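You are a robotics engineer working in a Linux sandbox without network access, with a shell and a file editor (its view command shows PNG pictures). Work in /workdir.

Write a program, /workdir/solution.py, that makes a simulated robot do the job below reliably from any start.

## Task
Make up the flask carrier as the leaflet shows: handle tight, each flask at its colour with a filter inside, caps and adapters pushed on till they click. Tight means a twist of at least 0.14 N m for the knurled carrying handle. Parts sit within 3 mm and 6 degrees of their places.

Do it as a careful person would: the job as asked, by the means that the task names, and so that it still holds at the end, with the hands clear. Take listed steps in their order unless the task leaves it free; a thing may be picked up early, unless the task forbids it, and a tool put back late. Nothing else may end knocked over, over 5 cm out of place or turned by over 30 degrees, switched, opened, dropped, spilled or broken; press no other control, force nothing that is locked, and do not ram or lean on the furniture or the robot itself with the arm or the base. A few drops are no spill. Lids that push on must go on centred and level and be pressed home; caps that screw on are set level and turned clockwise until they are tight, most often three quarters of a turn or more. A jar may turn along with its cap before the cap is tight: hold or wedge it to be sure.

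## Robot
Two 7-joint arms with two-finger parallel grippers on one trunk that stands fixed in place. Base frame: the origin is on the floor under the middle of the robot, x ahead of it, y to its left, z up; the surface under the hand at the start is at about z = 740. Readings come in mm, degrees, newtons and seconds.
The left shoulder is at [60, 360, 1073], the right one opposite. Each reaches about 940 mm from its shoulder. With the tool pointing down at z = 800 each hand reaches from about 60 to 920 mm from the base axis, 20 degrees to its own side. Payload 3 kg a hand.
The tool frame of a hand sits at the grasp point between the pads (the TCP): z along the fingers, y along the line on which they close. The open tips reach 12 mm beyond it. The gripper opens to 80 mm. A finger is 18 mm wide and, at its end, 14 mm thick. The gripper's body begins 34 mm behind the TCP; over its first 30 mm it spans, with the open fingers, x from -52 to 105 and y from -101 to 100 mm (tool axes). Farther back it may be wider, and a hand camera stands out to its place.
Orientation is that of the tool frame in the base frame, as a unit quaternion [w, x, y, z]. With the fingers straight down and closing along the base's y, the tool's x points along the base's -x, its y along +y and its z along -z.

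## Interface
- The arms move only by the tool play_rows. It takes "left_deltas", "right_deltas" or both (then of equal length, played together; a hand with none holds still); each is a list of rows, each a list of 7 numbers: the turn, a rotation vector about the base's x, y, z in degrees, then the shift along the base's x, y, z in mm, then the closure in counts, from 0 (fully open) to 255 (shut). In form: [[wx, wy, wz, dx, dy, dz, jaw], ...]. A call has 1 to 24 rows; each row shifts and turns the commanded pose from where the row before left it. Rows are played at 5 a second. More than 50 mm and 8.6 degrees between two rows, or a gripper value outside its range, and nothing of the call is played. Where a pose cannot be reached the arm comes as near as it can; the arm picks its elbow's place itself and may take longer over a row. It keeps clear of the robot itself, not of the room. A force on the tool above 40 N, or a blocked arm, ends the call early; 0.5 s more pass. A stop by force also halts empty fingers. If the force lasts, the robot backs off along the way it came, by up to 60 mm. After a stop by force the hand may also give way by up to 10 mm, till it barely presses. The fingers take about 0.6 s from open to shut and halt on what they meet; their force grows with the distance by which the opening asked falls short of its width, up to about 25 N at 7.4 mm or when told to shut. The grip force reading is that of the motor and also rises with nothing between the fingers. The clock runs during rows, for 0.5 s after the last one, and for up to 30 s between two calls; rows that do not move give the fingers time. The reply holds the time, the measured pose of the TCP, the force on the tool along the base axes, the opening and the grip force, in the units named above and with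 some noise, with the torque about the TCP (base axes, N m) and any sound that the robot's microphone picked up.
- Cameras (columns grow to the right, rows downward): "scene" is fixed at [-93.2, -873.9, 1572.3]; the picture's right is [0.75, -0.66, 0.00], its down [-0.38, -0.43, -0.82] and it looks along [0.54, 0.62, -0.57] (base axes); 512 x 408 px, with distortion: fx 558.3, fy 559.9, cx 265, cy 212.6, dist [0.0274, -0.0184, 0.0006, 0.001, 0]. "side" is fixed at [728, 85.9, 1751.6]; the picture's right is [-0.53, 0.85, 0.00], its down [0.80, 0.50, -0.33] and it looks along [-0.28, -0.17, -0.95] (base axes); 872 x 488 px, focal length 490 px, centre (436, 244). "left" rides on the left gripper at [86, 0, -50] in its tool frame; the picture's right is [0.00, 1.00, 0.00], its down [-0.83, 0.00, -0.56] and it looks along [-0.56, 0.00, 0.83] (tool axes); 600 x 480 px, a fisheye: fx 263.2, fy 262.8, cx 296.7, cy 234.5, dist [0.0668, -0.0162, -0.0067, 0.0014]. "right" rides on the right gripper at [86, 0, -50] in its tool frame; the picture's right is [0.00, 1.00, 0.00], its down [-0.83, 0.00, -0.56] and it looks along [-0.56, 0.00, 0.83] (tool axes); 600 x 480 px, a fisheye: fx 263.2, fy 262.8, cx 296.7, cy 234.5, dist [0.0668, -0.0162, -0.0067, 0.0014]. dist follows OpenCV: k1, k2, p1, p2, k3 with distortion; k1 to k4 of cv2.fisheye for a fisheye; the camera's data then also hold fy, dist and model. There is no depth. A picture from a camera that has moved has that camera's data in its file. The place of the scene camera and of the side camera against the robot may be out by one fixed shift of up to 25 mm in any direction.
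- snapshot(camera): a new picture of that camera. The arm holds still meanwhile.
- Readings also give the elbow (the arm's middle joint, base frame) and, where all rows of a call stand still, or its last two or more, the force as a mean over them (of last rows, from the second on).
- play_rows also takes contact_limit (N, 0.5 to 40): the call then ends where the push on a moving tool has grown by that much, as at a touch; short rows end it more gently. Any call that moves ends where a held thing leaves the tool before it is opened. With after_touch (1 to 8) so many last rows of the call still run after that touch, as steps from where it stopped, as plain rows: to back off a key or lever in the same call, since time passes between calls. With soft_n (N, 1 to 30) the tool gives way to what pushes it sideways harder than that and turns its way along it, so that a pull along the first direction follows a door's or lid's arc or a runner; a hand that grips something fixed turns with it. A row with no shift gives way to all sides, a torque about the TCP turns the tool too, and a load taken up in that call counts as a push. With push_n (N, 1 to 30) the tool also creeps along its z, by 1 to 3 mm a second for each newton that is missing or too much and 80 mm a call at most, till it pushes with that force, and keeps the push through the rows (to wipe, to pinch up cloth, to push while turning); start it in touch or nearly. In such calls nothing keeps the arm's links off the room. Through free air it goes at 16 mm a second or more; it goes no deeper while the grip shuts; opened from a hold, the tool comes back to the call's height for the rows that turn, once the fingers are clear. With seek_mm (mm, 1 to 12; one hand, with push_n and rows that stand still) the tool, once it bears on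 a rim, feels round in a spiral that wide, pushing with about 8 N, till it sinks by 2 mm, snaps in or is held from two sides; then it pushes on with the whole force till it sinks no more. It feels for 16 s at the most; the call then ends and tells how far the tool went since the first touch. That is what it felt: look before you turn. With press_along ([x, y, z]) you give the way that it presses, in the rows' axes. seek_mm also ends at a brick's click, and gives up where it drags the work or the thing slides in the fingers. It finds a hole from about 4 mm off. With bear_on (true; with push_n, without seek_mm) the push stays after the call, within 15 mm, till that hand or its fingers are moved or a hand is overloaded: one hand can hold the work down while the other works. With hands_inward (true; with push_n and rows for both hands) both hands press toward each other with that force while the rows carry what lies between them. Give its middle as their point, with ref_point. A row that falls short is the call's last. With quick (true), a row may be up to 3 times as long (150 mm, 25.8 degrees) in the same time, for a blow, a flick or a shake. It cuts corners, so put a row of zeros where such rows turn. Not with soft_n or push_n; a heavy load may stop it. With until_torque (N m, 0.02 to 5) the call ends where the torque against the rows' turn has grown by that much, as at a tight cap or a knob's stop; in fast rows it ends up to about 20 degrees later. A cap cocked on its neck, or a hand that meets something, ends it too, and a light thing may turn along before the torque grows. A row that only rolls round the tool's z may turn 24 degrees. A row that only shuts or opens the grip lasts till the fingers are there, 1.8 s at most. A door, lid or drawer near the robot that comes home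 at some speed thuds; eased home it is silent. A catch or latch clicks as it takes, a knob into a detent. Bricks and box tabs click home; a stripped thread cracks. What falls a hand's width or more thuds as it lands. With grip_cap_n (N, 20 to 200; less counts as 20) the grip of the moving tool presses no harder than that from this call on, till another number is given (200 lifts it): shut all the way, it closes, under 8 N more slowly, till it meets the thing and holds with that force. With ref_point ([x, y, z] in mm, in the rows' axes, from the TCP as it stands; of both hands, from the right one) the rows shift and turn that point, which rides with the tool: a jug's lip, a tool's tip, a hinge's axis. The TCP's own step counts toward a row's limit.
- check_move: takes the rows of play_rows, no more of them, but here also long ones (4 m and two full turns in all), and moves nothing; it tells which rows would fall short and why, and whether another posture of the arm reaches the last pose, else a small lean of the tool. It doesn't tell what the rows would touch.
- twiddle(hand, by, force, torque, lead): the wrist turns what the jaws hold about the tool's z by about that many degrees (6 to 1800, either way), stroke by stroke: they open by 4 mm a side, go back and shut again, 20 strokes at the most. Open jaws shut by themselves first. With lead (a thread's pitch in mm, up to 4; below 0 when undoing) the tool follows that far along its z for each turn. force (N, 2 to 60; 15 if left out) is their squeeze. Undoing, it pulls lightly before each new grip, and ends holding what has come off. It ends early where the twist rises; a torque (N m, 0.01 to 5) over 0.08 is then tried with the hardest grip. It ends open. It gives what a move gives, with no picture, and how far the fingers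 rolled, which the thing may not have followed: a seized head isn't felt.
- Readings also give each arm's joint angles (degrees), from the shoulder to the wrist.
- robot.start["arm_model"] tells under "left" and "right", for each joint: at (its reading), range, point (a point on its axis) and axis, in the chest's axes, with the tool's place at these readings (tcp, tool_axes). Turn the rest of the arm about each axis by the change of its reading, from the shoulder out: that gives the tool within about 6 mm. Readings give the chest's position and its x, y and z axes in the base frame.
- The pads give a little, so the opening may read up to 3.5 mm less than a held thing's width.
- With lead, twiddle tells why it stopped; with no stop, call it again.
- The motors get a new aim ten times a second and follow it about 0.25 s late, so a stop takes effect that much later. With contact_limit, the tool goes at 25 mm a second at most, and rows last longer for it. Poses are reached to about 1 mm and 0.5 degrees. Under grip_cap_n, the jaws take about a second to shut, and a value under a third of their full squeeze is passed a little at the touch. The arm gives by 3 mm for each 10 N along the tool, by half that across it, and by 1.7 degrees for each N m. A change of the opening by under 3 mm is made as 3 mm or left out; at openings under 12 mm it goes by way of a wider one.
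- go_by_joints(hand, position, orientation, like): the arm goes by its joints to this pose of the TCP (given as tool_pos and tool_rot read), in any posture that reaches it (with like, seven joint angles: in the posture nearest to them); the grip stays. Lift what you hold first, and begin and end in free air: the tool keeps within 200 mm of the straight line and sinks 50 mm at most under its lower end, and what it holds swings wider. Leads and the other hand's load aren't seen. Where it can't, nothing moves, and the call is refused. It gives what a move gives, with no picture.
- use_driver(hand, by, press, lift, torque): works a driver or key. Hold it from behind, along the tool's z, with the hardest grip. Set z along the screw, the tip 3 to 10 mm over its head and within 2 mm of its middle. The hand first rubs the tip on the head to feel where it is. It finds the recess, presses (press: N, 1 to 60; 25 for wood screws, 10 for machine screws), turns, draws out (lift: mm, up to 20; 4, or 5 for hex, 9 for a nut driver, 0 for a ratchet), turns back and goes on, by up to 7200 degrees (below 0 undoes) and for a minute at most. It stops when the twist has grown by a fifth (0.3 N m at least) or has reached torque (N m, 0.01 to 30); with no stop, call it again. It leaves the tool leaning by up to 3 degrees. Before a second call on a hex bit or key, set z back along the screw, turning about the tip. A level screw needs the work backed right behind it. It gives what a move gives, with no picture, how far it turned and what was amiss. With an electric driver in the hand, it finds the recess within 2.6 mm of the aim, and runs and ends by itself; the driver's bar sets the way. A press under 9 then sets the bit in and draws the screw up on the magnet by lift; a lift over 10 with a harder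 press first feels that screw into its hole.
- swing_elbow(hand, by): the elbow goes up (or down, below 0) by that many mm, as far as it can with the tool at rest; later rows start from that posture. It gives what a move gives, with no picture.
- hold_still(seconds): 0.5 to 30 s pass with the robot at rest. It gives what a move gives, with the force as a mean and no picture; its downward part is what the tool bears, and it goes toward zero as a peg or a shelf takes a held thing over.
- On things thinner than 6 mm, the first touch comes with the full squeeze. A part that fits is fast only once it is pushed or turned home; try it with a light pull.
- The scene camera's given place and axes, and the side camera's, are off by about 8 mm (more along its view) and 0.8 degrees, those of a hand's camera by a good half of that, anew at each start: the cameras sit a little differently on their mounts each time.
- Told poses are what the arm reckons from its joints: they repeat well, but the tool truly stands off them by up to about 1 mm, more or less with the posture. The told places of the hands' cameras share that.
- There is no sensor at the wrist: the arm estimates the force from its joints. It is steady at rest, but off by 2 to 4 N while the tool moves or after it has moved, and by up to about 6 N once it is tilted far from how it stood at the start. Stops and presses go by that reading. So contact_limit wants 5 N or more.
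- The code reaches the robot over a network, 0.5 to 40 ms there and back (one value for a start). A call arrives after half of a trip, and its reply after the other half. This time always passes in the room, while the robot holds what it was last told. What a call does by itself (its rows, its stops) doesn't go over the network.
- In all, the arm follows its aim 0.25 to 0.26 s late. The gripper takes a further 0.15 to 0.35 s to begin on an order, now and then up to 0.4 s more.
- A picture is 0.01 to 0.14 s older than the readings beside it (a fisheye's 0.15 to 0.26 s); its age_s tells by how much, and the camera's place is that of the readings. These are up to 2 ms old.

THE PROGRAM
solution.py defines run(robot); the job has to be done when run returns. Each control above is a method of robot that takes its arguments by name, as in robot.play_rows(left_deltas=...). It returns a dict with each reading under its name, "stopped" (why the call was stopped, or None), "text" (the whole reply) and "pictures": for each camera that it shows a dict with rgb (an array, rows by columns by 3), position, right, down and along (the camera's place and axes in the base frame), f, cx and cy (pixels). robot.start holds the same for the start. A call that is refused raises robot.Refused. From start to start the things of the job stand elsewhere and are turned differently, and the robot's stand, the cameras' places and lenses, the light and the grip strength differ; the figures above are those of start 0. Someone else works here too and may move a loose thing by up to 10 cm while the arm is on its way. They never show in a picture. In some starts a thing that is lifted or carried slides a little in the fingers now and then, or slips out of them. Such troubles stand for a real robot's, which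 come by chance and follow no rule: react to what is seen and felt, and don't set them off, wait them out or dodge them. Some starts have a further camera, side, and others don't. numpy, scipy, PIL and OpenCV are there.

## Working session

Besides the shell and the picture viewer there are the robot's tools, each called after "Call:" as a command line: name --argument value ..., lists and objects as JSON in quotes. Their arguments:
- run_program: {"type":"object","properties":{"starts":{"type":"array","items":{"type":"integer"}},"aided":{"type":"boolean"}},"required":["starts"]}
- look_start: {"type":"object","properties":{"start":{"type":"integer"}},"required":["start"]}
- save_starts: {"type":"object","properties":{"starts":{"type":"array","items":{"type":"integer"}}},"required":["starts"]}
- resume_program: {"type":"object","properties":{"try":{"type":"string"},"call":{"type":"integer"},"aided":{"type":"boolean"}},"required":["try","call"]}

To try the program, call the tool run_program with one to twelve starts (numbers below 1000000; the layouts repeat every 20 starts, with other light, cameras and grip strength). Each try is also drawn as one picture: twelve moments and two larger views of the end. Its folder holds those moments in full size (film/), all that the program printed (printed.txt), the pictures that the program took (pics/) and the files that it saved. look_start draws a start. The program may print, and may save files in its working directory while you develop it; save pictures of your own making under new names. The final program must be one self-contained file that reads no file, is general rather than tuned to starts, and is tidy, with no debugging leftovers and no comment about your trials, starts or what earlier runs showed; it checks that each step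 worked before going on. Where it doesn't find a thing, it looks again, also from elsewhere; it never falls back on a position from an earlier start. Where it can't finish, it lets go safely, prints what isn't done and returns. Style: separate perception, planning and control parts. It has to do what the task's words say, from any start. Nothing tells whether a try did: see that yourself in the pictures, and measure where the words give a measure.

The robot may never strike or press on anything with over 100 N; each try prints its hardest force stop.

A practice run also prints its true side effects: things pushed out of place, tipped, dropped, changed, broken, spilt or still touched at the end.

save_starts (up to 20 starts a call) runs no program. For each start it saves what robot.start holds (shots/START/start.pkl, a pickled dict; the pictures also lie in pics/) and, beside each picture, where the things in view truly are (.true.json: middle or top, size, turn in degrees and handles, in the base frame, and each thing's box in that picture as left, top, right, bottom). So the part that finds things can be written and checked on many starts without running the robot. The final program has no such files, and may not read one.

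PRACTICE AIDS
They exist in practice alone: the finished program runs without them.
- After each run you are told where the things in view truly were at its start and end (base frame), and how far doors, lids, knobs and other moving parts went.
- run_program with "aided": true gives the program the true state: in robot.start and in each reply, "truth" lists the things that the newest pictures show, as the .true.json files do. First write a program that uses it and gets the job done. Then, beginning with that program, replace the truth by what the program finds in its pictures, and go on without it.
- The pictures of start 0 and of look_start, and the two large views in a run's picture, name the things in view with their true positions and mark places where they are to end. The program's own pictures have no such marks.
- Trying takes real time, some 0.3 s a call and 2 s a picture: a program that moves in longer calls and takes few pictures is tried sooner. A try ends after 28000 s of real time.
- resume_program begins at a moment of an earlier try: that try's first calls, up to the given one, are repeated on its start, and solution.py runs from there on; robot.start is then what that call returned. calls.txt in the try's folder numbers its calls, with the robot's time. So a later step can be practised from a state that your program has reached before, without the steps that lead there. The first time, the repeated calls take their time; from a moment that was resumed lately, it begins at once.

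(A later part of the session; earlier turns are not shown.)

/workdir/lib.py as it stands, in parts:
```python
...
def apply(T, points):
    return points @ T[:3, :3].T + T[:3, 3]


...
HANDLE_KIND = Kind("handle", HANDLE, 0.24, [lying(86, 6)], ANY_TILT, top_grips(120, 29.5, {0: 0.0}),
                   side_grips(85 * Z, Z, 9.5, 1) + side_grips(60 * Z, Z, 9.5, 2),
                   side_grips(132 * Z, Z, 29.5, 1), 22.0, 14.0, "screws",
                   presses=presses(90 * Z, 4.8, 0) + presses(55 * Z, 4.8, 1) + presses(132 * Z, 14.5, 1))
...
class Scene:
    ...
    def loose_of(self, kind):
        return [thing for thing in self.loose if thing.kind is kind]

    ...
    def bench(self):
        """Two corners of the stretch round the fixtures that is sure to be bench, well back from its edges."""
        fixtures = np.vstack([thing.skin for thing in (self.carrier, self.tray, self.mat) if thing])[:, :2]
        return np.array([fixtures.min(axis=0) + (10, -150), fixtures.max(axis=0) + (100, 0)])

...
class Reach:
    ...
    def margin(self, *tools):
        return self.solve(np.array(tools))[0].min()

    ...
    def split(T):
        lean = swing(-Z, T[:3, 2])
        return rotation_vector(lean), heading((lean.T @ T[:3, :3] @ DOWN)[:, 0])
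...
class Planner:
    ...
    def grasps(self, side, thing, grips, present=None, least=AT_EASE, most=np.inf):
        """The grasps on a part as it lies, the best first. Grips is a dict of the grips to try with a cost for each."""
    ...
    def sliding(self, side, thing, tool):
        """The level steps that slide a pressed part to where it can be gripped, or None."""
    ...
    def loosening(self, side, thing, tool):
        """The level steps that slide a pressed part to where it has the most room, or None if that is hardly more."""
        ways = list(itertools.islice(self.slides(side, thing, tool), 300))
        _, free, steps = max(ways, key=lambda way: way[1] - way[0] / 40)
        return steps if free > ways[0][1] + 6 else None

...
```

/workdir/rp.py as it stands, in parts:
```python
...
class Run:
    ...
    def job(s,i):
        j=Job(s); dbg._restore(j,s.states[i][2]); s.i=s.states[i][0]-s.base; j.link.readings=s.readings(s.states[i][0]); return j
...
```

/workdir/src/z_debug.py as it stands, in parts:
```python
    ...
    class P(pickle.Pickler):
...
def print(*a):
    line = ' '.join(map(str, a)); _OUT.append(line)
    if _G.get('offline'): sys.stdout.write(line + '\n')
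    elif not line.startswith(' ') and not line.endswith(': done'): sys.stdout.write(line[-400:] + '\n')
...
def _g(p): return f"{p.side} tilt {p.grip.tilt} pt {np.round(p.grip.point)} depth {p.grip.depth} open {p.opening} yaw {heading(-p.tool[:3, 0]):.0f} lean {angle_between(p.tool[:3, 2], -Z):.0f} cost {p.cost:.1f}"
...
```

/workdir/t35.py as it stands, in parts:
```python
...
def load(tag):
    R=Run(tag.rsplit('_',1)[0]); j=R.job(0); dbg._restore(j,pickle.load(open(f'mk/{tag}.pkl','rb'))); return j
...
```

View /workdir/runs/031_start205/film.png

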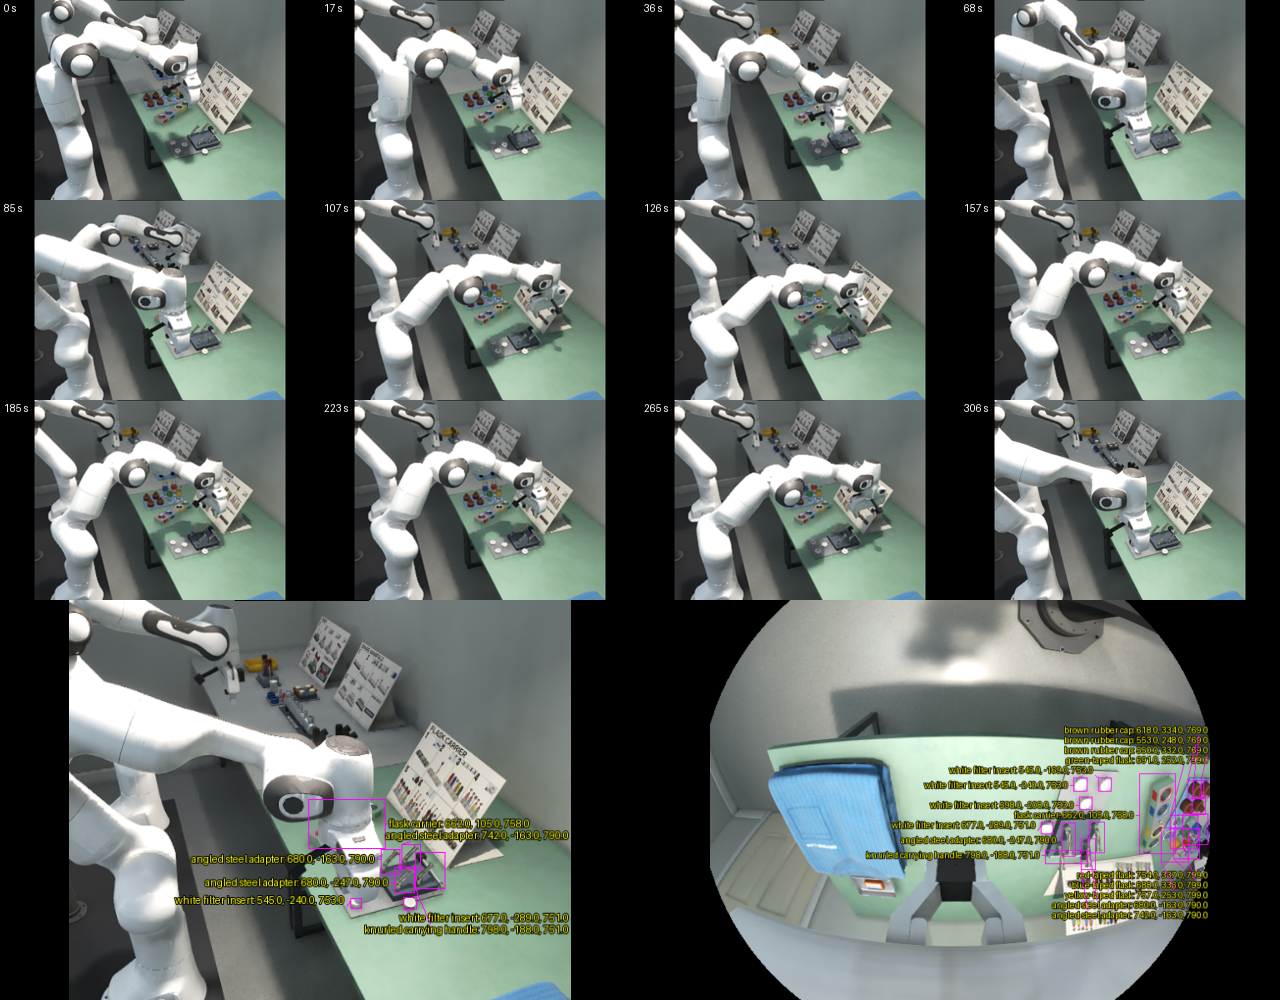

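View /workdir/runs/031_start205/pics/094_right.png

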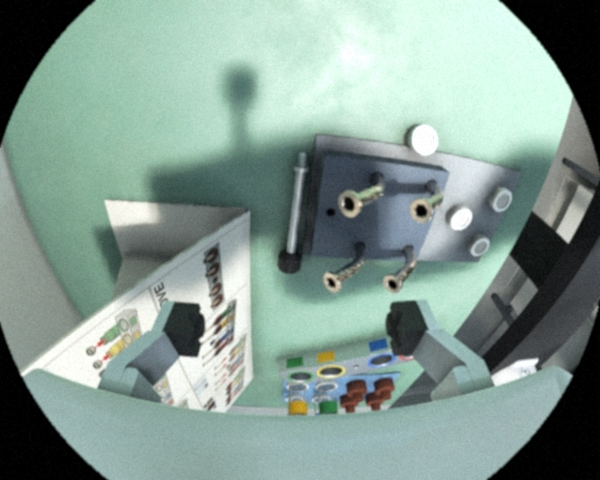

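```bash
cd /workdir; cat rp.py; cat mock.py; ls runs/031_start205/pics | grep png | tr '\n' ' '
```

```text
"""offline helpers: R=Run('013'); R.view(n); R.job(i); python rp.py 013 -> replay"""
import sys, glob, pickle, os
import dbg
from dbg import *
from dv import crop, whole, ortho, mosaic, label
import dv
for _n in ('visible_contour',): setattr(dv,_n,getattr(dbg,_n))
np.set_printoptions(precision=1,suppress=True,linewidth=170)
from builtins import print
class Refused(Exception): pass
class Run:
    def __init__(s,name):
        s.dir=sorted(glob.glob(f'/workdir/runs/{name}*'))[0]; d=pickle.load(open(s.dir+'/log.pkl','rb')); vars(s).update(d)
        for h in SIDES: s.start['pictures'][h]['rgb']=s.start_rgb[h]
        s.snaps=[s.base+i+1 for i,e in enumerate(s.log) if e[0]=='snapshot']
        files=[f for f in sorted(glob.glob(s.dir+'/pics/*.png'),key=lambda f:int(os.path.basename(f).split('_')[0])) if not os.path.basename(f).startswith('000')]
        s.files=dict(zip(s.snaps,files[-len(s.snaps):])); s.Refused=Refused; s.i=0
        s.cams={h:Camera(s.start['pictures'][h]) for h in SIDES}
        if s.states:
            for h,a in dbg._loads(s.states[-1][2])['arms'].items(): s.cams[h].mount=a['mount']; s.cams[h].gains=a.get('gains',s.cams[h].gains)
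            if 'gains' not in a and not s.base:
                for h in SIDES: balance_colours(s.view(next(n for n in s.snaps if s.entry(n)[1]['camera']==h)))
    def entry(s,n): return s.log[n-1-s.base]
    def reply(s,n):
        name,k,r=s.entry(n)
        if isinstance(r,str): raise Refused(r)
        if name=='snapshot':
            c=k['camera']; r=dict(r,pictures={c:dict(r['pictures'][c],rgb=cv2.imread(s.files[n])[:,:,::-1].copy())})
        return r
    def readings(s,n):
        while n>s.base and (s.entry(n)[0] in ('snapshot','check_move') or isinstance(s.entry(n)[2],str)): n-=1
        return s.entry(n)[2] if n>s.base else s.start
    def tool(s,n,h):
        r=s.readings(n); return pose(r[h+'_tool_pos'],Rotation.from_quat(np.roll(r[h+'_tool_rot'],-1)).as_matrix())
    def view(s,n):
        h=s.entry(n)[1]['camera']; r=s.reply(n); p=r['pictures'][h]
        v=View(s.cams[h],p,s.tool(n,h),s.readings(n)[h+'_gripper_width']); v.raw=p['rgb']; v.name=n; v.truth=r.get('truth'); v.hand=h; return v
    def job(s,i):
        j=Job(s); dbg._restore(j,s.states[i][2]); s.i=s.states[i][0]-s.base; j.link.readings=s.readings(s.states[i][0]); return j
    def __getattr__(s,name):
        if name.startswith('_'): raise AttributeError(name)
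        def f(**k):
            s.i+=1; n=s.base+s.i
            if s.i>len(s.log) or s.entry(n)[0]!=name: raise SystemExit(f'diverged at {n}: {name}')
            return s.reply(n)
        return f
    def replay(s,i=None):
        dbg._G['offline']=True
        if i is not None:
            dbg.RESUME=(os.path.basename(s.dir),i); s.i=s.states[i][0]-s.base; s.start={**s.start,**{k:v for k,v in s.readings(s.states[i][0]).items() if k!='pictures'}}
        dbg.run(s)
if __name__=='__main__':
    Run(sys.argv[1]).replay(int(sys.argv[2]) if len(sys.argv)>2 else None)
"""kinematic mock with perfect perception: python mock.py <first step> <seed|-1> names..."""
from rp import *
import time, types, copy
from t26 import advance
class World:
    Refused=Refused
    def __init__(s,R,job,out):
        s.start=R.start; s.out=out; s.job=job; s.T={h:job.arms[h].pose for h in SIDES}; s.w={h:80. for h in SIDES}; s.hold={h:None for h in SIDES}; s.t=0; s.n=0; s.warned=set(); s.rng=np.random.default_rng(1)
        sc=job.scene; s.sc=Scene(); s.sc.carrier,s.sc.tray,s.sc.mat,s.sc.leaflet=sc.carrier,sc.tray,sc.mat,sc.leaflet
        s.sc.loose=[copy.copy(t) for t in sc.loose+list(sc.seated.values())]; s.fixed=set(s.sc.loose[len(sc.loose):]); s.quiet=False
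    def say(s,*a): s.out.append(f'  t{s.t:.0f} '+' '.join(map(str,a)))
    def warn(s,key,*a):
        if key not in s.warned: s.warned.add(key); s.say('!!!',key,*a)
    def reply(s):
        r=dict(stopped=None,text='')
        for h in SIDES: r.update({h+'_tool_pos':s.T[h][:3,3],h+'_tool_rot':np.roll(Rotation.from_matrix(s.T[h][:3,:3]).as_quat(),1),h+'_gripper_width':s.w[h],h+'_mean force':[0,0,0],h+'_finger_force':0})
        return r
    def check(s,h):
        T=s.T[h]; mine=s.hold[h] and s.hold[h][0]
        m=s.job.arms[h].reach.margin(T)
        if m<-3: s.warn(f'reach {h}',m,T[:3,3].round())
        if s.quiet: return
        for th in s.sc.things(mine):
            if np.linalg.norm(th.middle-T[:3,3])>th.shape.reach+200: continue
            nm=th.kind.name if th.kind else 'fixture'
            g=gap(hand_boxes(s.w[h]),T,th.skin,False)
            if g<-2.0: s.warn(f'hand {h} hits {nm}',round(g,1),T[:3,3].round())
            if mine and (th.kind or th is not s.sc.tray or not mine.in_hole) and th.holds(mine.skin+Z).sum()>3: s.warn(f'{mine.kind.name} hits {nm}',th.holds(mine.skin+Z).sum(),T[:3,3].round())
        g=gap(hand_boxes(s.w[h]),T,hand_skin(s.T[other(h)],s.w[other(h)]))
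        if g<-1: s.warn(f'hand {h} hits other hand or bench',g)
        if mine and mine.middle[0]<s.sc.bench()[0,0]-30 : s.warn('near edge',mine.middle.round())
    def jaw(s,h,c):
        w=80*(1-c/255); T=s.T[h]
        if s.hold[h] and w>s.w[h]+1:
            th=s.hold[h][0]; s.hold[h]=None
            if not(s.hold[other(h)]) and th not in s.fixed: th.pose=toppled(th.shape,th.pose,s.sc.surface)
        if not s.hold[h] and c==255 and s.w[h]>1.5:
            for th in s.sc.loose:
                P=apply(inverse(T),th.skin); P=P[(abs(P[:,0])<9)&(abs(P[:,2]-2)<10)&(abs(P[:,1])<s.w[h]/2+1)]
                if len(P): s.hold[h]=(th,inverse(T)@th.pose); s.w[h]=min(np.ptp(P[:,1]),s.w[h]); s.w[h]=s.expect if abs(s.expect-s.w[h])<8 else s.w[h]; break
        if not s.hold[h]: s.w[h]=w
    def play_rows(s,**k):
        for h in SIDES:
            for row in k.get(h+'_deltas',()):
                assert np.linalg.norm(row[3:6])<=50 and np.linalg.norm(row[:3])<=8.6,row
                s.jaw(h,row[6]); s.t+=.2
                for _ in range(3):
                    s.T[h]=pose(s.T[h][:3,3]+np.array(row[3:6])/3,turn(row[:3],1/3)@s.T[h][:3,:3])
                    if s.hold[h]: s.hold[h][0].pose=s.T[h]@s.hold[h][1]
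                    if any(row[:6]): s.check(h)
                if s.hold[h] and s.hold[h][0].middle[2]>900: s.hold[h][0].in_hole=False
        s.t+=.5; return s.reply()
    def check_move(s,**k):
        for h in SIDES:
            T=s.T[h]; assert len(k.get(h+'_deltas',()))<=24
            for row in k.get(h+'_deltas',()):
                T=pose(T[:3,3]+row[3:6],turn(row[:3],1)@T[:3,:3])
                if s.job.arms[h].reach.margin(T)<-3: return dict(text=f'{h} hand would fall short')
        return dict(text='ok')
    def hold_still(s,**k): return s.reply()
    def go_by_joints(s,hand,position,orientation,like):
        s.say('unwind',hand); s.T[hand]=pose(position,Rotation.from_quat(np.roll(orientation,-1)).as_matrix()); return s.reply()
    def near(s,thing):
        c=[t for t in s.sc.loose if t.kind is thing.kind and np.linalg.norm(t.middle-thing.middle)<30]
        return min(c,key=lambda t:np.linalg.norm(t.middle-thing.middle)) if c else None
W=None
def _confirm(sc,th,*a):
    t=W.near(th)
    if t: th.pose=t.pose.copy()
    return bool(t)
def _discover(sc,kind,views,corners,total,*a):
    for t in W.sc.loose:
        if t.kind is kind and t not in W.fixed and (t.middle[:2]>corners[0]).all() and (t.middle[:2]<corners[1]).all() and all(np.linalg.norm(t.middle-o.middle)>10 for o in sc.loose) and len(sc.loose_of(kind))<total: sc.loose.append(copy.copy(t))
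_real=Scene.discover
Scene.confirm=Scene.confirm_held=Scene.confirm_seated=_confirm; Scene.discover=_discover
Scene.confirm_carrier=Scene.confirm_support=lambda *a:True
Arm.look=lambda a:None
def _lower(a,depth,entry,lowest,force):
    W.quiet=True; a.move(shifted(a.pose,-depth*Z)); W.quiet=False; W.fixed.add(W.hold[a.side][0]); return 0.,True,14.
Arm.lower=_lower
def _screw(a): a.part=None; return True
Arm.screw_down=_screw
def _slide(a,tool,steps):
    th=min(W.sc.loose,key=lambda t:np.linalg.norm(t.skin-tool[:3,3],axis=1).min()); way=np.sum(steps,axis=0); a.move(backed(tool,STANDOFF))
    for ang in (W.rng.normal(0,15),0):
        T=toppled(th.shape,pose(tool[:3,3]+way,turn(Z,ang))@pose(-tool[:3,3])@th.pose,W.sc.surface)
        if all(o.holds(apply(T,th.shape.skin)+Z).sum()<3 for o in W.sc.things(th)): break
    th.pose=T; W.T[a.side]=shifted(backed(tool,STANDOFF),way); a.link.readings=W.reply(); W.t+=15; W.say('slid',way,'to',th.middle.round()); return way
Arm.slide=_slide
dbg._wrap(Arm,'take',lambda a,r,dt,p,g:W.say('took',p.middle.round(),g.side,g.grip.tilt,g.grip.point.round(),f'cost {g.cost:.0f}'),lambda a,p,g:setattr(W,'expect',g.grip.width))
dbg._wrap(Job,'set_down',lambda j,r,dt,*a,**k:r and W.say('set down',j.scene.loose[-1].middle.round()))
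def _print(*a):
    W.say('>>',*a); W.n+=1
    if 'no way to take' in a[0] or W.n>7:
        raise Stop(a[0])
class Stop(Exception): pass
dbg.print=_print
def _slow(cls,name):
    dbg._wrap(cls,name,lambda s,r,dt,*a,**k:dt>25 and W.say('SLOW',name,round(dt)))
_slow(Planner,'plan')
def _before(j,k,c):
    pickle.dump(dbg._state(j),open(f'mk/{W.tag}.pkl','wb'))
    if time.process_time()-W.t0>400: raise Stop('cpu')
dbg._wrap(Job,'choose',before=_before)
def scatter(sc,kind,rng,p=0.8):
    for th in sc.loose_of(kind):
        if rng.random()>p: continue
        for _ in range(200):
            R=turn(Z,rng.uniform(0,360))@(turn(Y,rng.choice([90,-90]))@turn(Z,rng.choice([0,0,0,0,0,0,90,-90])) if kind in(ADAPTER_KIND,HANDLE_KIND) or rng.random()<LIE else np.eye(3))
            c=th.middle[:2]+rng.uniform(-90,90,2); T=resting_on(th.shape,R,np.array([*c,TABLE_Z+40])); T=toppled(th.shape,T,sc.surface); t=Thing(th.shape,T,kind)
            if sc.overhang(t.skin)<35 and cKDTree(t.skin).query(np.vstack([o.skin for o in sc.things(th) if o.kind or o is sc.leaflet]))[0].min()>3 and sc.carrier.holds(t.skin).sum()<2 and (kind is ADAPTER_KIND or t.tilt<25 or t.tilt>80) and t.skin[:,2].min()<750:
                th.pose,th.in_hole=T,False; break
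LIE=0
def one(args):
    global W
    name,first,last,seed=args; R=Run(name); Scene.discover=_real; j=advance(R,first); Scene.discover=_discover; sc=j.scene; out=[]; t0=time.process_time()
    j.done=set(sc.seated); j.fastened=set(j.done)
    if seed>=0:
        rng=np.random.default_rng([seed,int(name[-2:].strip('t'))])
        for kind in dict(STEPS[first:last]): scatter(sc,kind,rng)
    W=World(R,j,out); W.tag=f'{name}_{seed}'; W.t0=t0; j.link.robot=W; j.link.readings=W.reply(); ok='OK'
    try:
        for step in STEPS[first:last]:
            n=len(out); j.do_step(*step); W.warned.clear()
            if all('took' in o for o in out[n:]) and len(out)-n<=2: del out[n:]
            elif len(out)>n: out.insert(n,' '+step_name(*step))
    except (Setback,Stop) as e: ok='FAILED '+str(e)
    if ok=='OK': j.finish()
    return '\n'.join([f'== {name} seed {seed}: {ok} t {W.t:.0f} cpu {time.process_time()-t0:.0f}']+out)
ALL=['017_start1','022_start42','019_start43','019_start44','018_start45','017_start6','017_start7','022_start48','019_start49','019_start50','019_start51','019_start52','019_start53','019_start54','019_start55','019_start56','018_start40']
if __name__=='__main__':
    from multiprocessing import Pool
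    cv2.setNumThreads(1)
    first,last=map(int,sys.argv[1].split(':'))
    with Pool(2) as p:
        for s in p.imap_unordered(one,[(n,first,last,int(sd)) for sd in sys.argv[2].split(',') for n in sys.argv[3:] or ALL]): print(s,flush=True)
000_left.png 000_right.png 000_scene.png 000_side.png 006_right.png 010_right.png 014_right.png 017_right.png 021_right.png 025_right.png 028_right.png 032_right.png 035_right.png 042_left.png 046_left.png 050_left.png 053_left.png 057_left.png 061_left.png 064_left.png 067_left.png 071_left.png 078_right.png 081_right.png 085_right.png 089_right.png 094_right.png 097_right.png 101_right.png 104_right.png 108_right.png 112_right.png 117_right.png 120_right.png 124_right.png 127_right.png 131_right.png 134_right.png 139_right.png 142_right.png 146_right.png 149_right.png 153_right.png 156_right.png 160_right.png 163_right.png 168_right.png 171_right.png 174_right.png 178_right.png 181_right.png 184_right.png 
```

```bash
cd /workdir; cat > t55.py <<'EOF'
from rp import *
import time
R=Run('031_start205'); j=R.job(2); sc=j.scene; P=j.planner
th=sc.loose_of(HANDLE_KIND)[0]
print('handle ends',apply(th.pose,np.array([[0,0,0],[0,0,143.]])))
print('leaflet',apply(sc.leaflet.pose,np.array([[0,-210,0],[0,210,0],[297,-210,0.]])))
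print('tray',apply(sc.tray.pose,np.array([[133,-73,0],[133,73,0.]])))
print('bench',sc.bench())
for least in (6,0,-3):
  for side in ('right','left'):
    for nm,gr in (('grips',HANDLE_KIND.grips),('presses',HANDLE_KIND.presses)):
        t=time.time(); gs=list(itertools.islice(P.grasps(side,th,dict.fromkeys(gr,0.),least=least),40))
        print(least,side,nm,len(gs),round(time.time()-t,1))
        for g in gs[:14 if least==6 or nm=='grips' else 0]:
            extra=''
            if nm=='presses':
                t=time.time(); s=P.sliding(side,th,g.tool); l=P.loosening(side,th,g.tool); extra=(None if s is None else s.sum(0),None if l is None else l.sum(0),round(time.time()-t,1))
            print('    ',dbg._g(g),'margin',round(j.arms[side].reach.margin(g.tool)),extra)
EOF
python3 t55.py
```

```text
handle ends [[ 795.6 -259.2  746.9]
 [ 799.6 -116.5  755.6]]
leaflet [[ 848.6 -190.   741.5]
 [ 852.3  230.   741.5]
 [ 997.1 -191.3  998.7]]
tray [[ 781.4 -276.5  740. ]
 [ 781.4 -130.5  740. ]]
bench [[ 525.4 -427.1]
 [ 904.8  374.5]]
6 right grips 0 0.2
6 right presses 1 0.2
     right tilt 0 pt [  0.   0. 132.] depth 0.0 open 1.0 yaw 50 lean 0 cost 15.7 margin 7 (None, None, 0.3)
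6 left grips 0 0.1
6 left presses 0 0.0
0 right grips 0 0.2
0 right presses 1 0.3
0 left grips 0 0.1
0 left presses 0 0.0
-3 right grips 0 0.2
-3 right presses 1 0.3
-3 left grips 0 0.1
-3 left presses 0 0.0
```

```bash
cd /workdir; grep -n "adapter at green" -A14 runs/031_start208/debug.txt | cut -c1-200 | head -90
```

```text
270:   #1047 t1577 == state 22: adapter at green
271-   #1047 t1577 choose 5.2s right tilt 0 pt [ 0.  1. 46.] depth 0.0 open 1.0 yaw -10 lean 0 cost 47.5
272-   #1054 t1590 confirm True q 0.38 at [ 777.9 -155.1  750.5] tilt 90.9
273-   #1058 t1601 [play_rows] stopped=stopped in row 3 (right hand): the force on the tool changed by as much as was asked; the commanded pose now lies on the row's line, as far along as t heard=None
274-   #1063 t1609 slid [ 32. -37.  -0.] of [  32. -200.    0.]
275:   #1063 t1609 == state 23: adapter at green
276-   #1069 t1617 discover adapter 1/1 12s
277-   #1069 t1617 choose 14.5s right tilt 15 pt [ 0. 16. 63.] depth 0.0 open 1.0 yaw 30 lean 15 cost 42.1
278-   #1075 t1636 confirm True q 0.43 at [ 807.4 -163.8  748.1] tilt 89.9
279-   #1079 t1644 [play_rows] stopped=stopped in row 3 (right hand): the force on the tool changed by as much as was asked; the commanded pose now lies on the row's line, as far along as t heard=None
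280-   #1080 t1647 [play_rows] stopped=stopped in row 8 (right hand): the force on the tool passed its limit at 40 N (the readings are from after the stop); the commanded pose is now the me heard=None
281-   #1082 t1650 slid [ 16. -22.  -0.] of [  16. -144.    0.]
282:   #1082 t1650 == state 24: adapter at green
283-   #1088 t1656 discover adapter 1/1 11s
284:adapter at green: no way to take it was found
285:   #1088 t1656 == state 25: adapter at green
286-   #1097 t1683 discover adapter 1/1 8s
287-   #1097 t1683 choose 10.7s right tilt 15 pt [ 0.  1. 46.] depth 0.0 open 1.0 yaw 10 lean 15 cost 40.2
288-   #1103 t1700 confirm True q 0.42 at [ 832.9 -186.7  748. ] tilt 90.0
289-   #1107 t1708 [play_rows] stopped=stopped in row 4 (right hand): the force on the tool changed by as much as was asked; the commanded pose now lies on the row's line, as far along as t heard=None
290-   #1115 t1722 slid [  -7. -119.   -0.] of [  -8. -120.    0.]
291:   #1115 t1722 == state 26: adapter at green
292-   #1121 t1729 discover adapter 1/1 12s
293-   #1121 t1729 choose 13.8s right tilt 15 pt [ 0.  1. 46.] depth 0.0 open 1.0 yaw 10 lean 15 cost 38.3
294-   #1127 t1747 confirm True q 0.36 at [ 840.  -302.3  747.9] tilt 90.0
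295-   #1131 t1755 [play_rows] stopped=stopped in row 4 (right hand): the force on the tool changed by as much as was asked; the commanded pose now lies on the row's line, as far along as t heard=None
296-   #1137 t1765 slid [ -6. -55.  -0.] of [ -8. -56.   0.]
297:   #1137 t1765 == state 27: adapter at green
298-   #1143 t1772 discover adapter 1/1 12s
299-   #1143 t1772 choose 12.8s right tilt 90 pt [ 0. 13. 60.] depth 7.5 open 30.0 yaw -59 lean 11 cost 34.0
300-   #1149 t1790 confirm True q 0.34 at [ 840.3 -355.1  747.9] tilt 89.9
301-   #1152 t1792 confirm True q 0.36 at [ 840.8 -355.5  748.1] tilt 89.9
302-   #1160 t1803 took w 12.2 F 23.7 right tilt 90 pt [ 0. 13. 60.] depth 6 open 30.0 yaw -59 lean 5 cost 36.9
303-   #1162 t1805 held q 0.61 moved [-1.3 -0.1  2.4] at [ 841.6 -356.4  800.3] tilt 88.8
304-   #1162 t1805 show None
305-   #1162 t1805 hand_over False 0.0s
306-   #1167 t1816 set_down True 0.6s at [576.2 -58.3 748. ] tilt 90.0
307:   #1167 t1816 == state 28: adapter at green
308-   #1167 t1816 choose 1.0s left tilt 90 pt [0. 0. 6.] depth 7.5 open 30.0 yaw 1 lean 0 cost 24.7
309-   #1176 t1829 confirm True q 0.40 at [574.5 -62.3 747.7] tilt 90.6
310-   #1184 t1840 took w 11.3 F 23.8 left tilt 90 pt [ 0.  0. 12.] depth 7.5 open 30.0 yaw 1 lean 1 cost 22.3
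311-   #1186 t1842 held q 0.37 moved [-2.   0.2 -0.2] at [576.4 -61.5 802. ] tilt 89.1
312-   #1193 t1851 held q 0.37 moved [-0.1 -0.  -0.7] at [ 612.2    3.3 1013.2] tilt 54.9
313-   #1196 t1853 held q 0.40 moved [ 0.  -0.  -0.4] at [ 612.2    3.6 1013.5] tilt 55.0
314-   #1196 t1853 show right tilt 15 pt [ 0.  0. 43.] depth 0.0 open 26.0 yaw 6 lean 49 cost 4.3
315-   #1202 t1861 took w 12.0 F 23.3 right tilt 15 pt [ 0.  0. 43.] depth 0.0 open 26.0 yaw 6 lean 49 cost 4.3
316-   #1206 t1864 held q 0.40 moved [0.3 0.4 3. ] at [ 611.3    5.9 1011.9] tilt 56.1
317-   #1207 t1866 hand_over True 1.1s
318:   #1207 t1866 == state 29: adapter at green
319-   #1212 t1872 held q 0.41 moved [ 0.  -0.1  0. ] at [748.2 -49.3 975.2] tilt 0.3
320-   #1212 t1872 carrier True q 0.74 yaw -40.7 at [654.2   7.7 758. ] tilt 0.0
321-   #1212 t1872 support cap q 0.43 at [736.  -62.7 862.6] tilt 0.0
322-   #1214 t1874 held q 0.41 moved [ 0.  -0.1  0. ] at [747.6 -49.3 941.9] tilt 0.5
323-   #1214 t1874 carrier True q 0.76 yaw -40.7 at [654.4   7.5 758. ] tilt 0.0
324-   #1214 t1874 support cap q 0.45 at [736.2 -62.8 862.5] tilt 0.0
325-   #1233 t1895 [play_rows] stopped=None heard=snap
326-   #1237 t1900 lower 0.4 True 936.7:1 934.6:-0 932.3:0 930.6:0 929.2:1 926.8:1 925.2:4 921.1:4 918.8:6 918.1:7 917.5:11 917.4:12 917.0:12 916.6:14 912.4:10* 912.6:12 912.5:14 912.3:15 912.5:11 F [
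327-   #1241 t1904 seated adapter 2.6 q 0.56 dz 0.0  at [747.3 -49.5 910.1] tilt 0.1
328-   #1249 t1913 carrier True q 0.58 yaw -40.8 at [654.1   8.  758. ] tilt 0.0
329-   #1249 t1913 seated adapter 2.1 q 0.47 dz 0.0  at [583.5  91.7 910. ] tilt 0.1
330-   #1255 t1916 carrier True q 0.58 yaw -40.9 at [654.7   7.3 758. ] tilt 0.0
331-   #1255 t1916 seated adapter 2.3 q 0.50 dz 0.0  at [630.   52.5 910. ] tilt 0.1
332-   #1260 t1924 carrier True q 0.78 yaw -40.8 at [654.8   7.5 758. ] tilt 0.0
```

```bash
cd /workdir; ls shots | tr '\n' ' '; ls shots/5 shots/5/pics 2>/dev/null; cat t26.py | head -40; python3 - <<'EOF'
import json,glob
for s in sorted(glob.glob('shots/*'),key=lambda s:int(s.split('/')[1])):
    hs={}
    for f in glob.glob(s+'/pics/*.true.json'):
        d=json.load(open(f))
        L=d if isinstance(d,list) else d.get('things',d)
        for t in L:
            if 'handle' in t['name']: hs=t
    print(s,{k:v for k,v in hs.items() if k in('centre','middle','yaw','tilt','size')})
EOF
grep -H "^ *handle " runs/0[23]*/debug.txt | cut -c1-110
```

```text
0 1 10 11 12 13 14 15 16 17 18 19 2 3 4 5 6 7 8 9 shots/5:
pics
start.pkl

shots/5/pics:
000_left.json
000_left.png
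000_left.true.json
000_right.json
000_right.png
000_right.true.json
000_scene.json
000_scene.png
000_scene.true.json
000_side.json
000_side.png
000_side.true.json
from rp import *
def advance(R,upto):
    j=R.job(0); sc=j.scene
    if R.dir.endswith('019_start50'):
        vs=[R.view(n) for n in R.snaps[:9]]; vs=[v for v in vs if v.hand=='right']
        sc.loose=[t for t in sc.loose if t.kind is not ADAPTER_KIND]; sc.discover(ADAPTER_KIND,vs,round_about(sc.tray.middle,210),4)
    for kind,col in STEPS[:upto]:
        th=sorted(sc.loose_of(kind),key=lambda t:(not t.in_hole,t.tilt))[0]
        sc.loose.remove(th); th.in_hole=False; th.pose=sc.goal(kind,col); sc.seated[kind,col]=th
    return j
if __name__=='__main__':
  for name in sys.argv[1:]:
    R=Run(name); j=advance(R,13); sc=j.scene; k=ADAPTER_KIND; print(name,sc.carrier.middle,heading(sc.carrier.pose[:3,0]),sc.leaflet.pose[:3,3],heading(sc.leaflet.pose[:3,0]))
    for col in COLOURS:
        seat=j.planner.seatable(k,col); print(' ',col,{s:{g.tilt:round(float(c),1) for g,c in d.items()} for s,d in seat.items()})
        sc.seated[k,col]=Thing(ADAPTER,sc.goal(k,col),k)
    for col in COLOURS: del sc.seated[k,col]
    for th in sc.loose_of(k):
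        if th.in_hole: print(' ',th.middle.round(),{s:{g.grip.tilt:round(float(g.cost),1) for g in j.planner.grasps(s,th,dict.fromkeys(k.seating_grips,0))} for s in SIDES})
shots/0 {'centre': [662.0, -255.0, 824.0], 'size': [30.0, 30.0, 144.0], 'yaw': -90.0, 'tilt': 0}
shots/1 {'centre': [662.0, -355.0, 824.0], 'size': [30.0, 30.0, 144.0], 'yaw': -90.0, 'tilt': 0}
shots/2 {'centre': [762.0, -305.0, 824.0], 'size': [30.0, 30.0, 144.0], 'yaw': -90.0, 'tilt': 0}
shots/3 {'centre': [673.0, -249.0, 824.0], 'size': [30.0, 30.0, 144.0], 'yaw': -87.0, 'tilt': 0}
shots/4 {'centre': [655.0, -213.0, 824.0], 'size': [30.0, 30.0, 144.0], 'yaw': -93.0, 'tilt': 0}
shots/5 {'centre': [798.0, -188.0, 751.0], 'size': [30.0, 30.0, 144.0], 'yaw': -19.0, 'tilt': 86}
shots/6 {'centre': [662.0, -355.0, 824.0], 'size': [30.0, 30.0, 144.0], 'yaw': -90.0, 'tilt': 0}
shots/7 {'centre': [655.0, -218.0, 824.0], 'size': [30.0, 30.0, 144.0], 'yaw': -94.0, 'tilt': 0}
shots/8 {'centre': [762.0, -205.0, 824.0], 'size': [30.0, 30.0, 144.0], 'yaw': -90.0, 'tilt': 0}
shots/9 {'centre': [658.0, -239.0, 824.0], 'size': [30.0, 30.0, 144.0], 'yaw': -85.0, 'tilt': 0}
shots/10 {'centre': [562.0, -205.0, 824.0], 'size': [30.0, 30.0, 144.0], 'yaw': -90.0, 'tilt': 0}
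shots/11 {'centre': [658.0, -369.0, 824.0], 'size': [30.0, 30.0, 144.0], 'yaw': -90.0, 'tilt': 0}
shots/12 {'centre': [762.0, -205.0, 824.0], 'size': [30.0, 30.0, 144.0], 'yaw': -90.0, 'tilt': 0}
shots/13 {'centre': [712.0, -305.0, 824.0], 'size': [30.0, 30.0, 144.0], 'yaw': -90.0, 'tilt': 0}
shots/14 {'centre': [712.0, -305.0, 824.0], 'size': [30.0, 30.0, 144.0], 'yaw': -90.0, 'tilt': 0}
shots/15 {'centre': [746.0, -348.0, 824.0], 'size': [30.0, 30.0, 144.0], 'yaw': -87.0, 'tilt': 0}
shots/16 {'centre': [712.0, -305.0, 824.0], 'size': [30.0, 30.0, 144.0], 'yaw': -90.0, 'tilt': 0}
shots/17 {'centre': [748.0, -203.0, 824.0], 'size': [30.0, 30.0, 144.0], 'yaw': -86.0, 'tilt': 0}
shots/18 {'centre': [712.0, -255.0, 824.0], 'size': [30.0, 30.0, 144.0], 'yaw': -90.0, 'tilt': 0}
shots/19 {'centre': [714.0, -249.0, 824.0], 'size': [30.0, 30.0, 144.0], 'yaw': -86.0, 'tilt': 0}
runs/020_start48/debug.txt:       handle hole at [ 762.5 -204.7  823.7] tilt 0.2 | err [ 0.5  0.3 -0.3] true t
runs/021_start40/debug.txt:       handle hole at [ 662.  -254.9  823.8] tilt 0.2 | err [ 0.   0.1 -0.2] true t
runs/022_start42/debug.txt:       handle hole at [ 762.1 -303.7  823.9] tilt 0.3 | err [ 0.1  1.3 -0.1] true t
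runs/022_start45/debug.txt:       handle  at [ 797.3 -188.9  751. ] tilt 85.4 | err [ 0.3  0.1 -0. ] true tilt
runs/022_start48/debug.txt:       handle hole at [ 762.  -204.8  823.8] tilt 0.1 | err [-0.   0.2 -0.2] true t
runs/022_start56/debug.txt:       handle hole at [ 713.2 -306.   823.9] tilt 0.2 | err [ 1.2 -1.  -0.1] true t
runs/023_start57/debug.txt:       handle hole at [ 748.3 -202.8  823.7] tilt 0.1 | err [ 0.3  0.2 -0.3] true t
runs/023_start58/debug.txt:       handle hole at [ 711.3 -254.   823.6] tilt 0.1 | err [-0.7  1.  -0.4] true t
runs/023_start59/debug.txt:       handle hole at [ 713.4 -248.8  823.8] tilt 0.2 | err [ 0.4  0.2 -0.2] true t
runs/023_start68/debug.txt:       handle hole at [ 762.  -204.4  823.5] tilt 0.2 | err [-0.   0.6 -0.5] true t
runs/024_start62/debug.txt:       handle hole at [ 761.9 -305.2  823.6] tilt 0.2 | err [-0.1 -0.2 -0.4] true t
runs/024_start63/debug.txt:       handle hole at [ 672.9 -248.7  823.7] tilt 0.0 | err [-0.1  0.3 -0.3] true t
runs/024_start76/debug.txt:       handle hole at [ 712.4 -304.4  823.7] tilt 0.0 | err [ 0.4  0.6 -0.3] true t
runs/024_start78/debug.txt:       handle hole at [ 712.3 -255.   823.7] tilt 0.2 | err [ 0.3 -0.  -0.3] true t
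runs/025_start69/debug.txt:       handle hole at [ 657.7 -238.8  823.7] tilt 0.3 | err [-0.3  0.2 -0.3] true t
runs/025_start71/debug.txt:       handle hole at [ 659.2 -368.6  823.7] tilt 0.0 | err [ 1.2  0.4 -0.3] true t
runs/025_start73/debug.txt:       handle hole at [ 712.5 -304.6  823.7] tilt 0.1 | err [ 0.5  0.4 -0.3] true t
runs/025_start74/debug.txt:       handle hole at [ 712.4 -304.7  823.7] tilt 0.2 | err [ 0.4  0.3 -0.3] true t
runs/027_start100/debug.txt:       handle hole at [ 662.  -254.5  823.7] tilt 0.3
runs/027_start102/debug.txt:       handle hole at [ 762.  -305.1  823.8] tilt 0.4
runs/027_start103/debug.txt:       handle hole at [ 673.6 -248.9  823.6] tilt 0.2
runs/027_start115/debug.txt:       handle hole at [ 745.9 -346.1  823.7] tilt 0.1
runs/028_start101/debug.txt:       handle hole at [ 661.8 -354.7  823.4] tilt 0.2
runs/028_start104/debug.txt:       handle hole at [ 655.4 -213.1  823.7] tilt 0.1
runs/028_start106/debug.txt:       handle hole at [ 662.2 -354.6  823.5] tilt 0.1
runs/028_start107/debug.txt:       handle hole at [ 654.8 -218.7  823.6] tilt 0.3
runs/028_start110/debug.txt:       handle hole at [ 562.3 -204.8  823.6] tilt 0.1
runs/028_start112/debug.txt:       handle hole at [ 762.6 -204.4  823.6] tilt 0.2
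runs/030_start111/debug.txt:       handle hole at [ 658.7 -369.   823.8] tilt 0.2
runs/030_start113/debug.txt:       handle hole at [ 712.7 -304.8  823.6] tilt 0.0
runs/030_start116/debug.txt:       handle hole at [ 712.5 -304.8  823.7] tilt 0.2
runs/030_start122/debug.txt:       handle hole at [ 763.1 -304.4  823.7] tilt 0.2
runs/030_start124/debug.txt:       handle hole at [ 654.  -214.1  823.5] tilt 0.3
runs/030_start135/debug.txt:       handle hole at [ 747.  -347.5  824. ] tilt 0.1
runs/031_start200/debug.txt:       handle hole at [ 662.5 -254.1  823.7] tilt 0.2
runs/031_start201/debug.txt:       handle hole at [ 662.6 -354.6  823.8] tilt 0.1
runs/031_start203/debug.txt:       handle hole at [ 672.9 -248.4  823.7] tilt 0.2
runs/031_start205/debug.txt:       handle  at [ 798.2 -187.5  751.9] tilt 87.3
runs/031_start206/debug.txt:       handle hole at [ 662.6 -354.4  823.7] tilt 0.3
runs/031_start207/debug.txt:       handle hole at [ 655.3 -218.   823.7] tilt 0.1
runs/031_start208/debug.txt:       handle hole at [ 762.4 -205.2  823.5] tilt 0.1
runs/031_start209/debug.txt:       handle hole at [ 658.7 -239.4  824. ] tilt 0.2
runs/031_start214/debug.txt:       handle hole at [ 712.3 -305.4  823.6] tilt 0.2
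runs/031_start217/debug.txt:       handle hole at [ 748.1 -203.4  823.9] tilt 0.2
runs/031_start218/debug.txt:       handle hole at [ 712.7 -254.6  823.7] tilt 0.2
runs/031_start219/debug.txt:       handle hole at [ 713.5 -247.4  823.7] tilt 0.1
```

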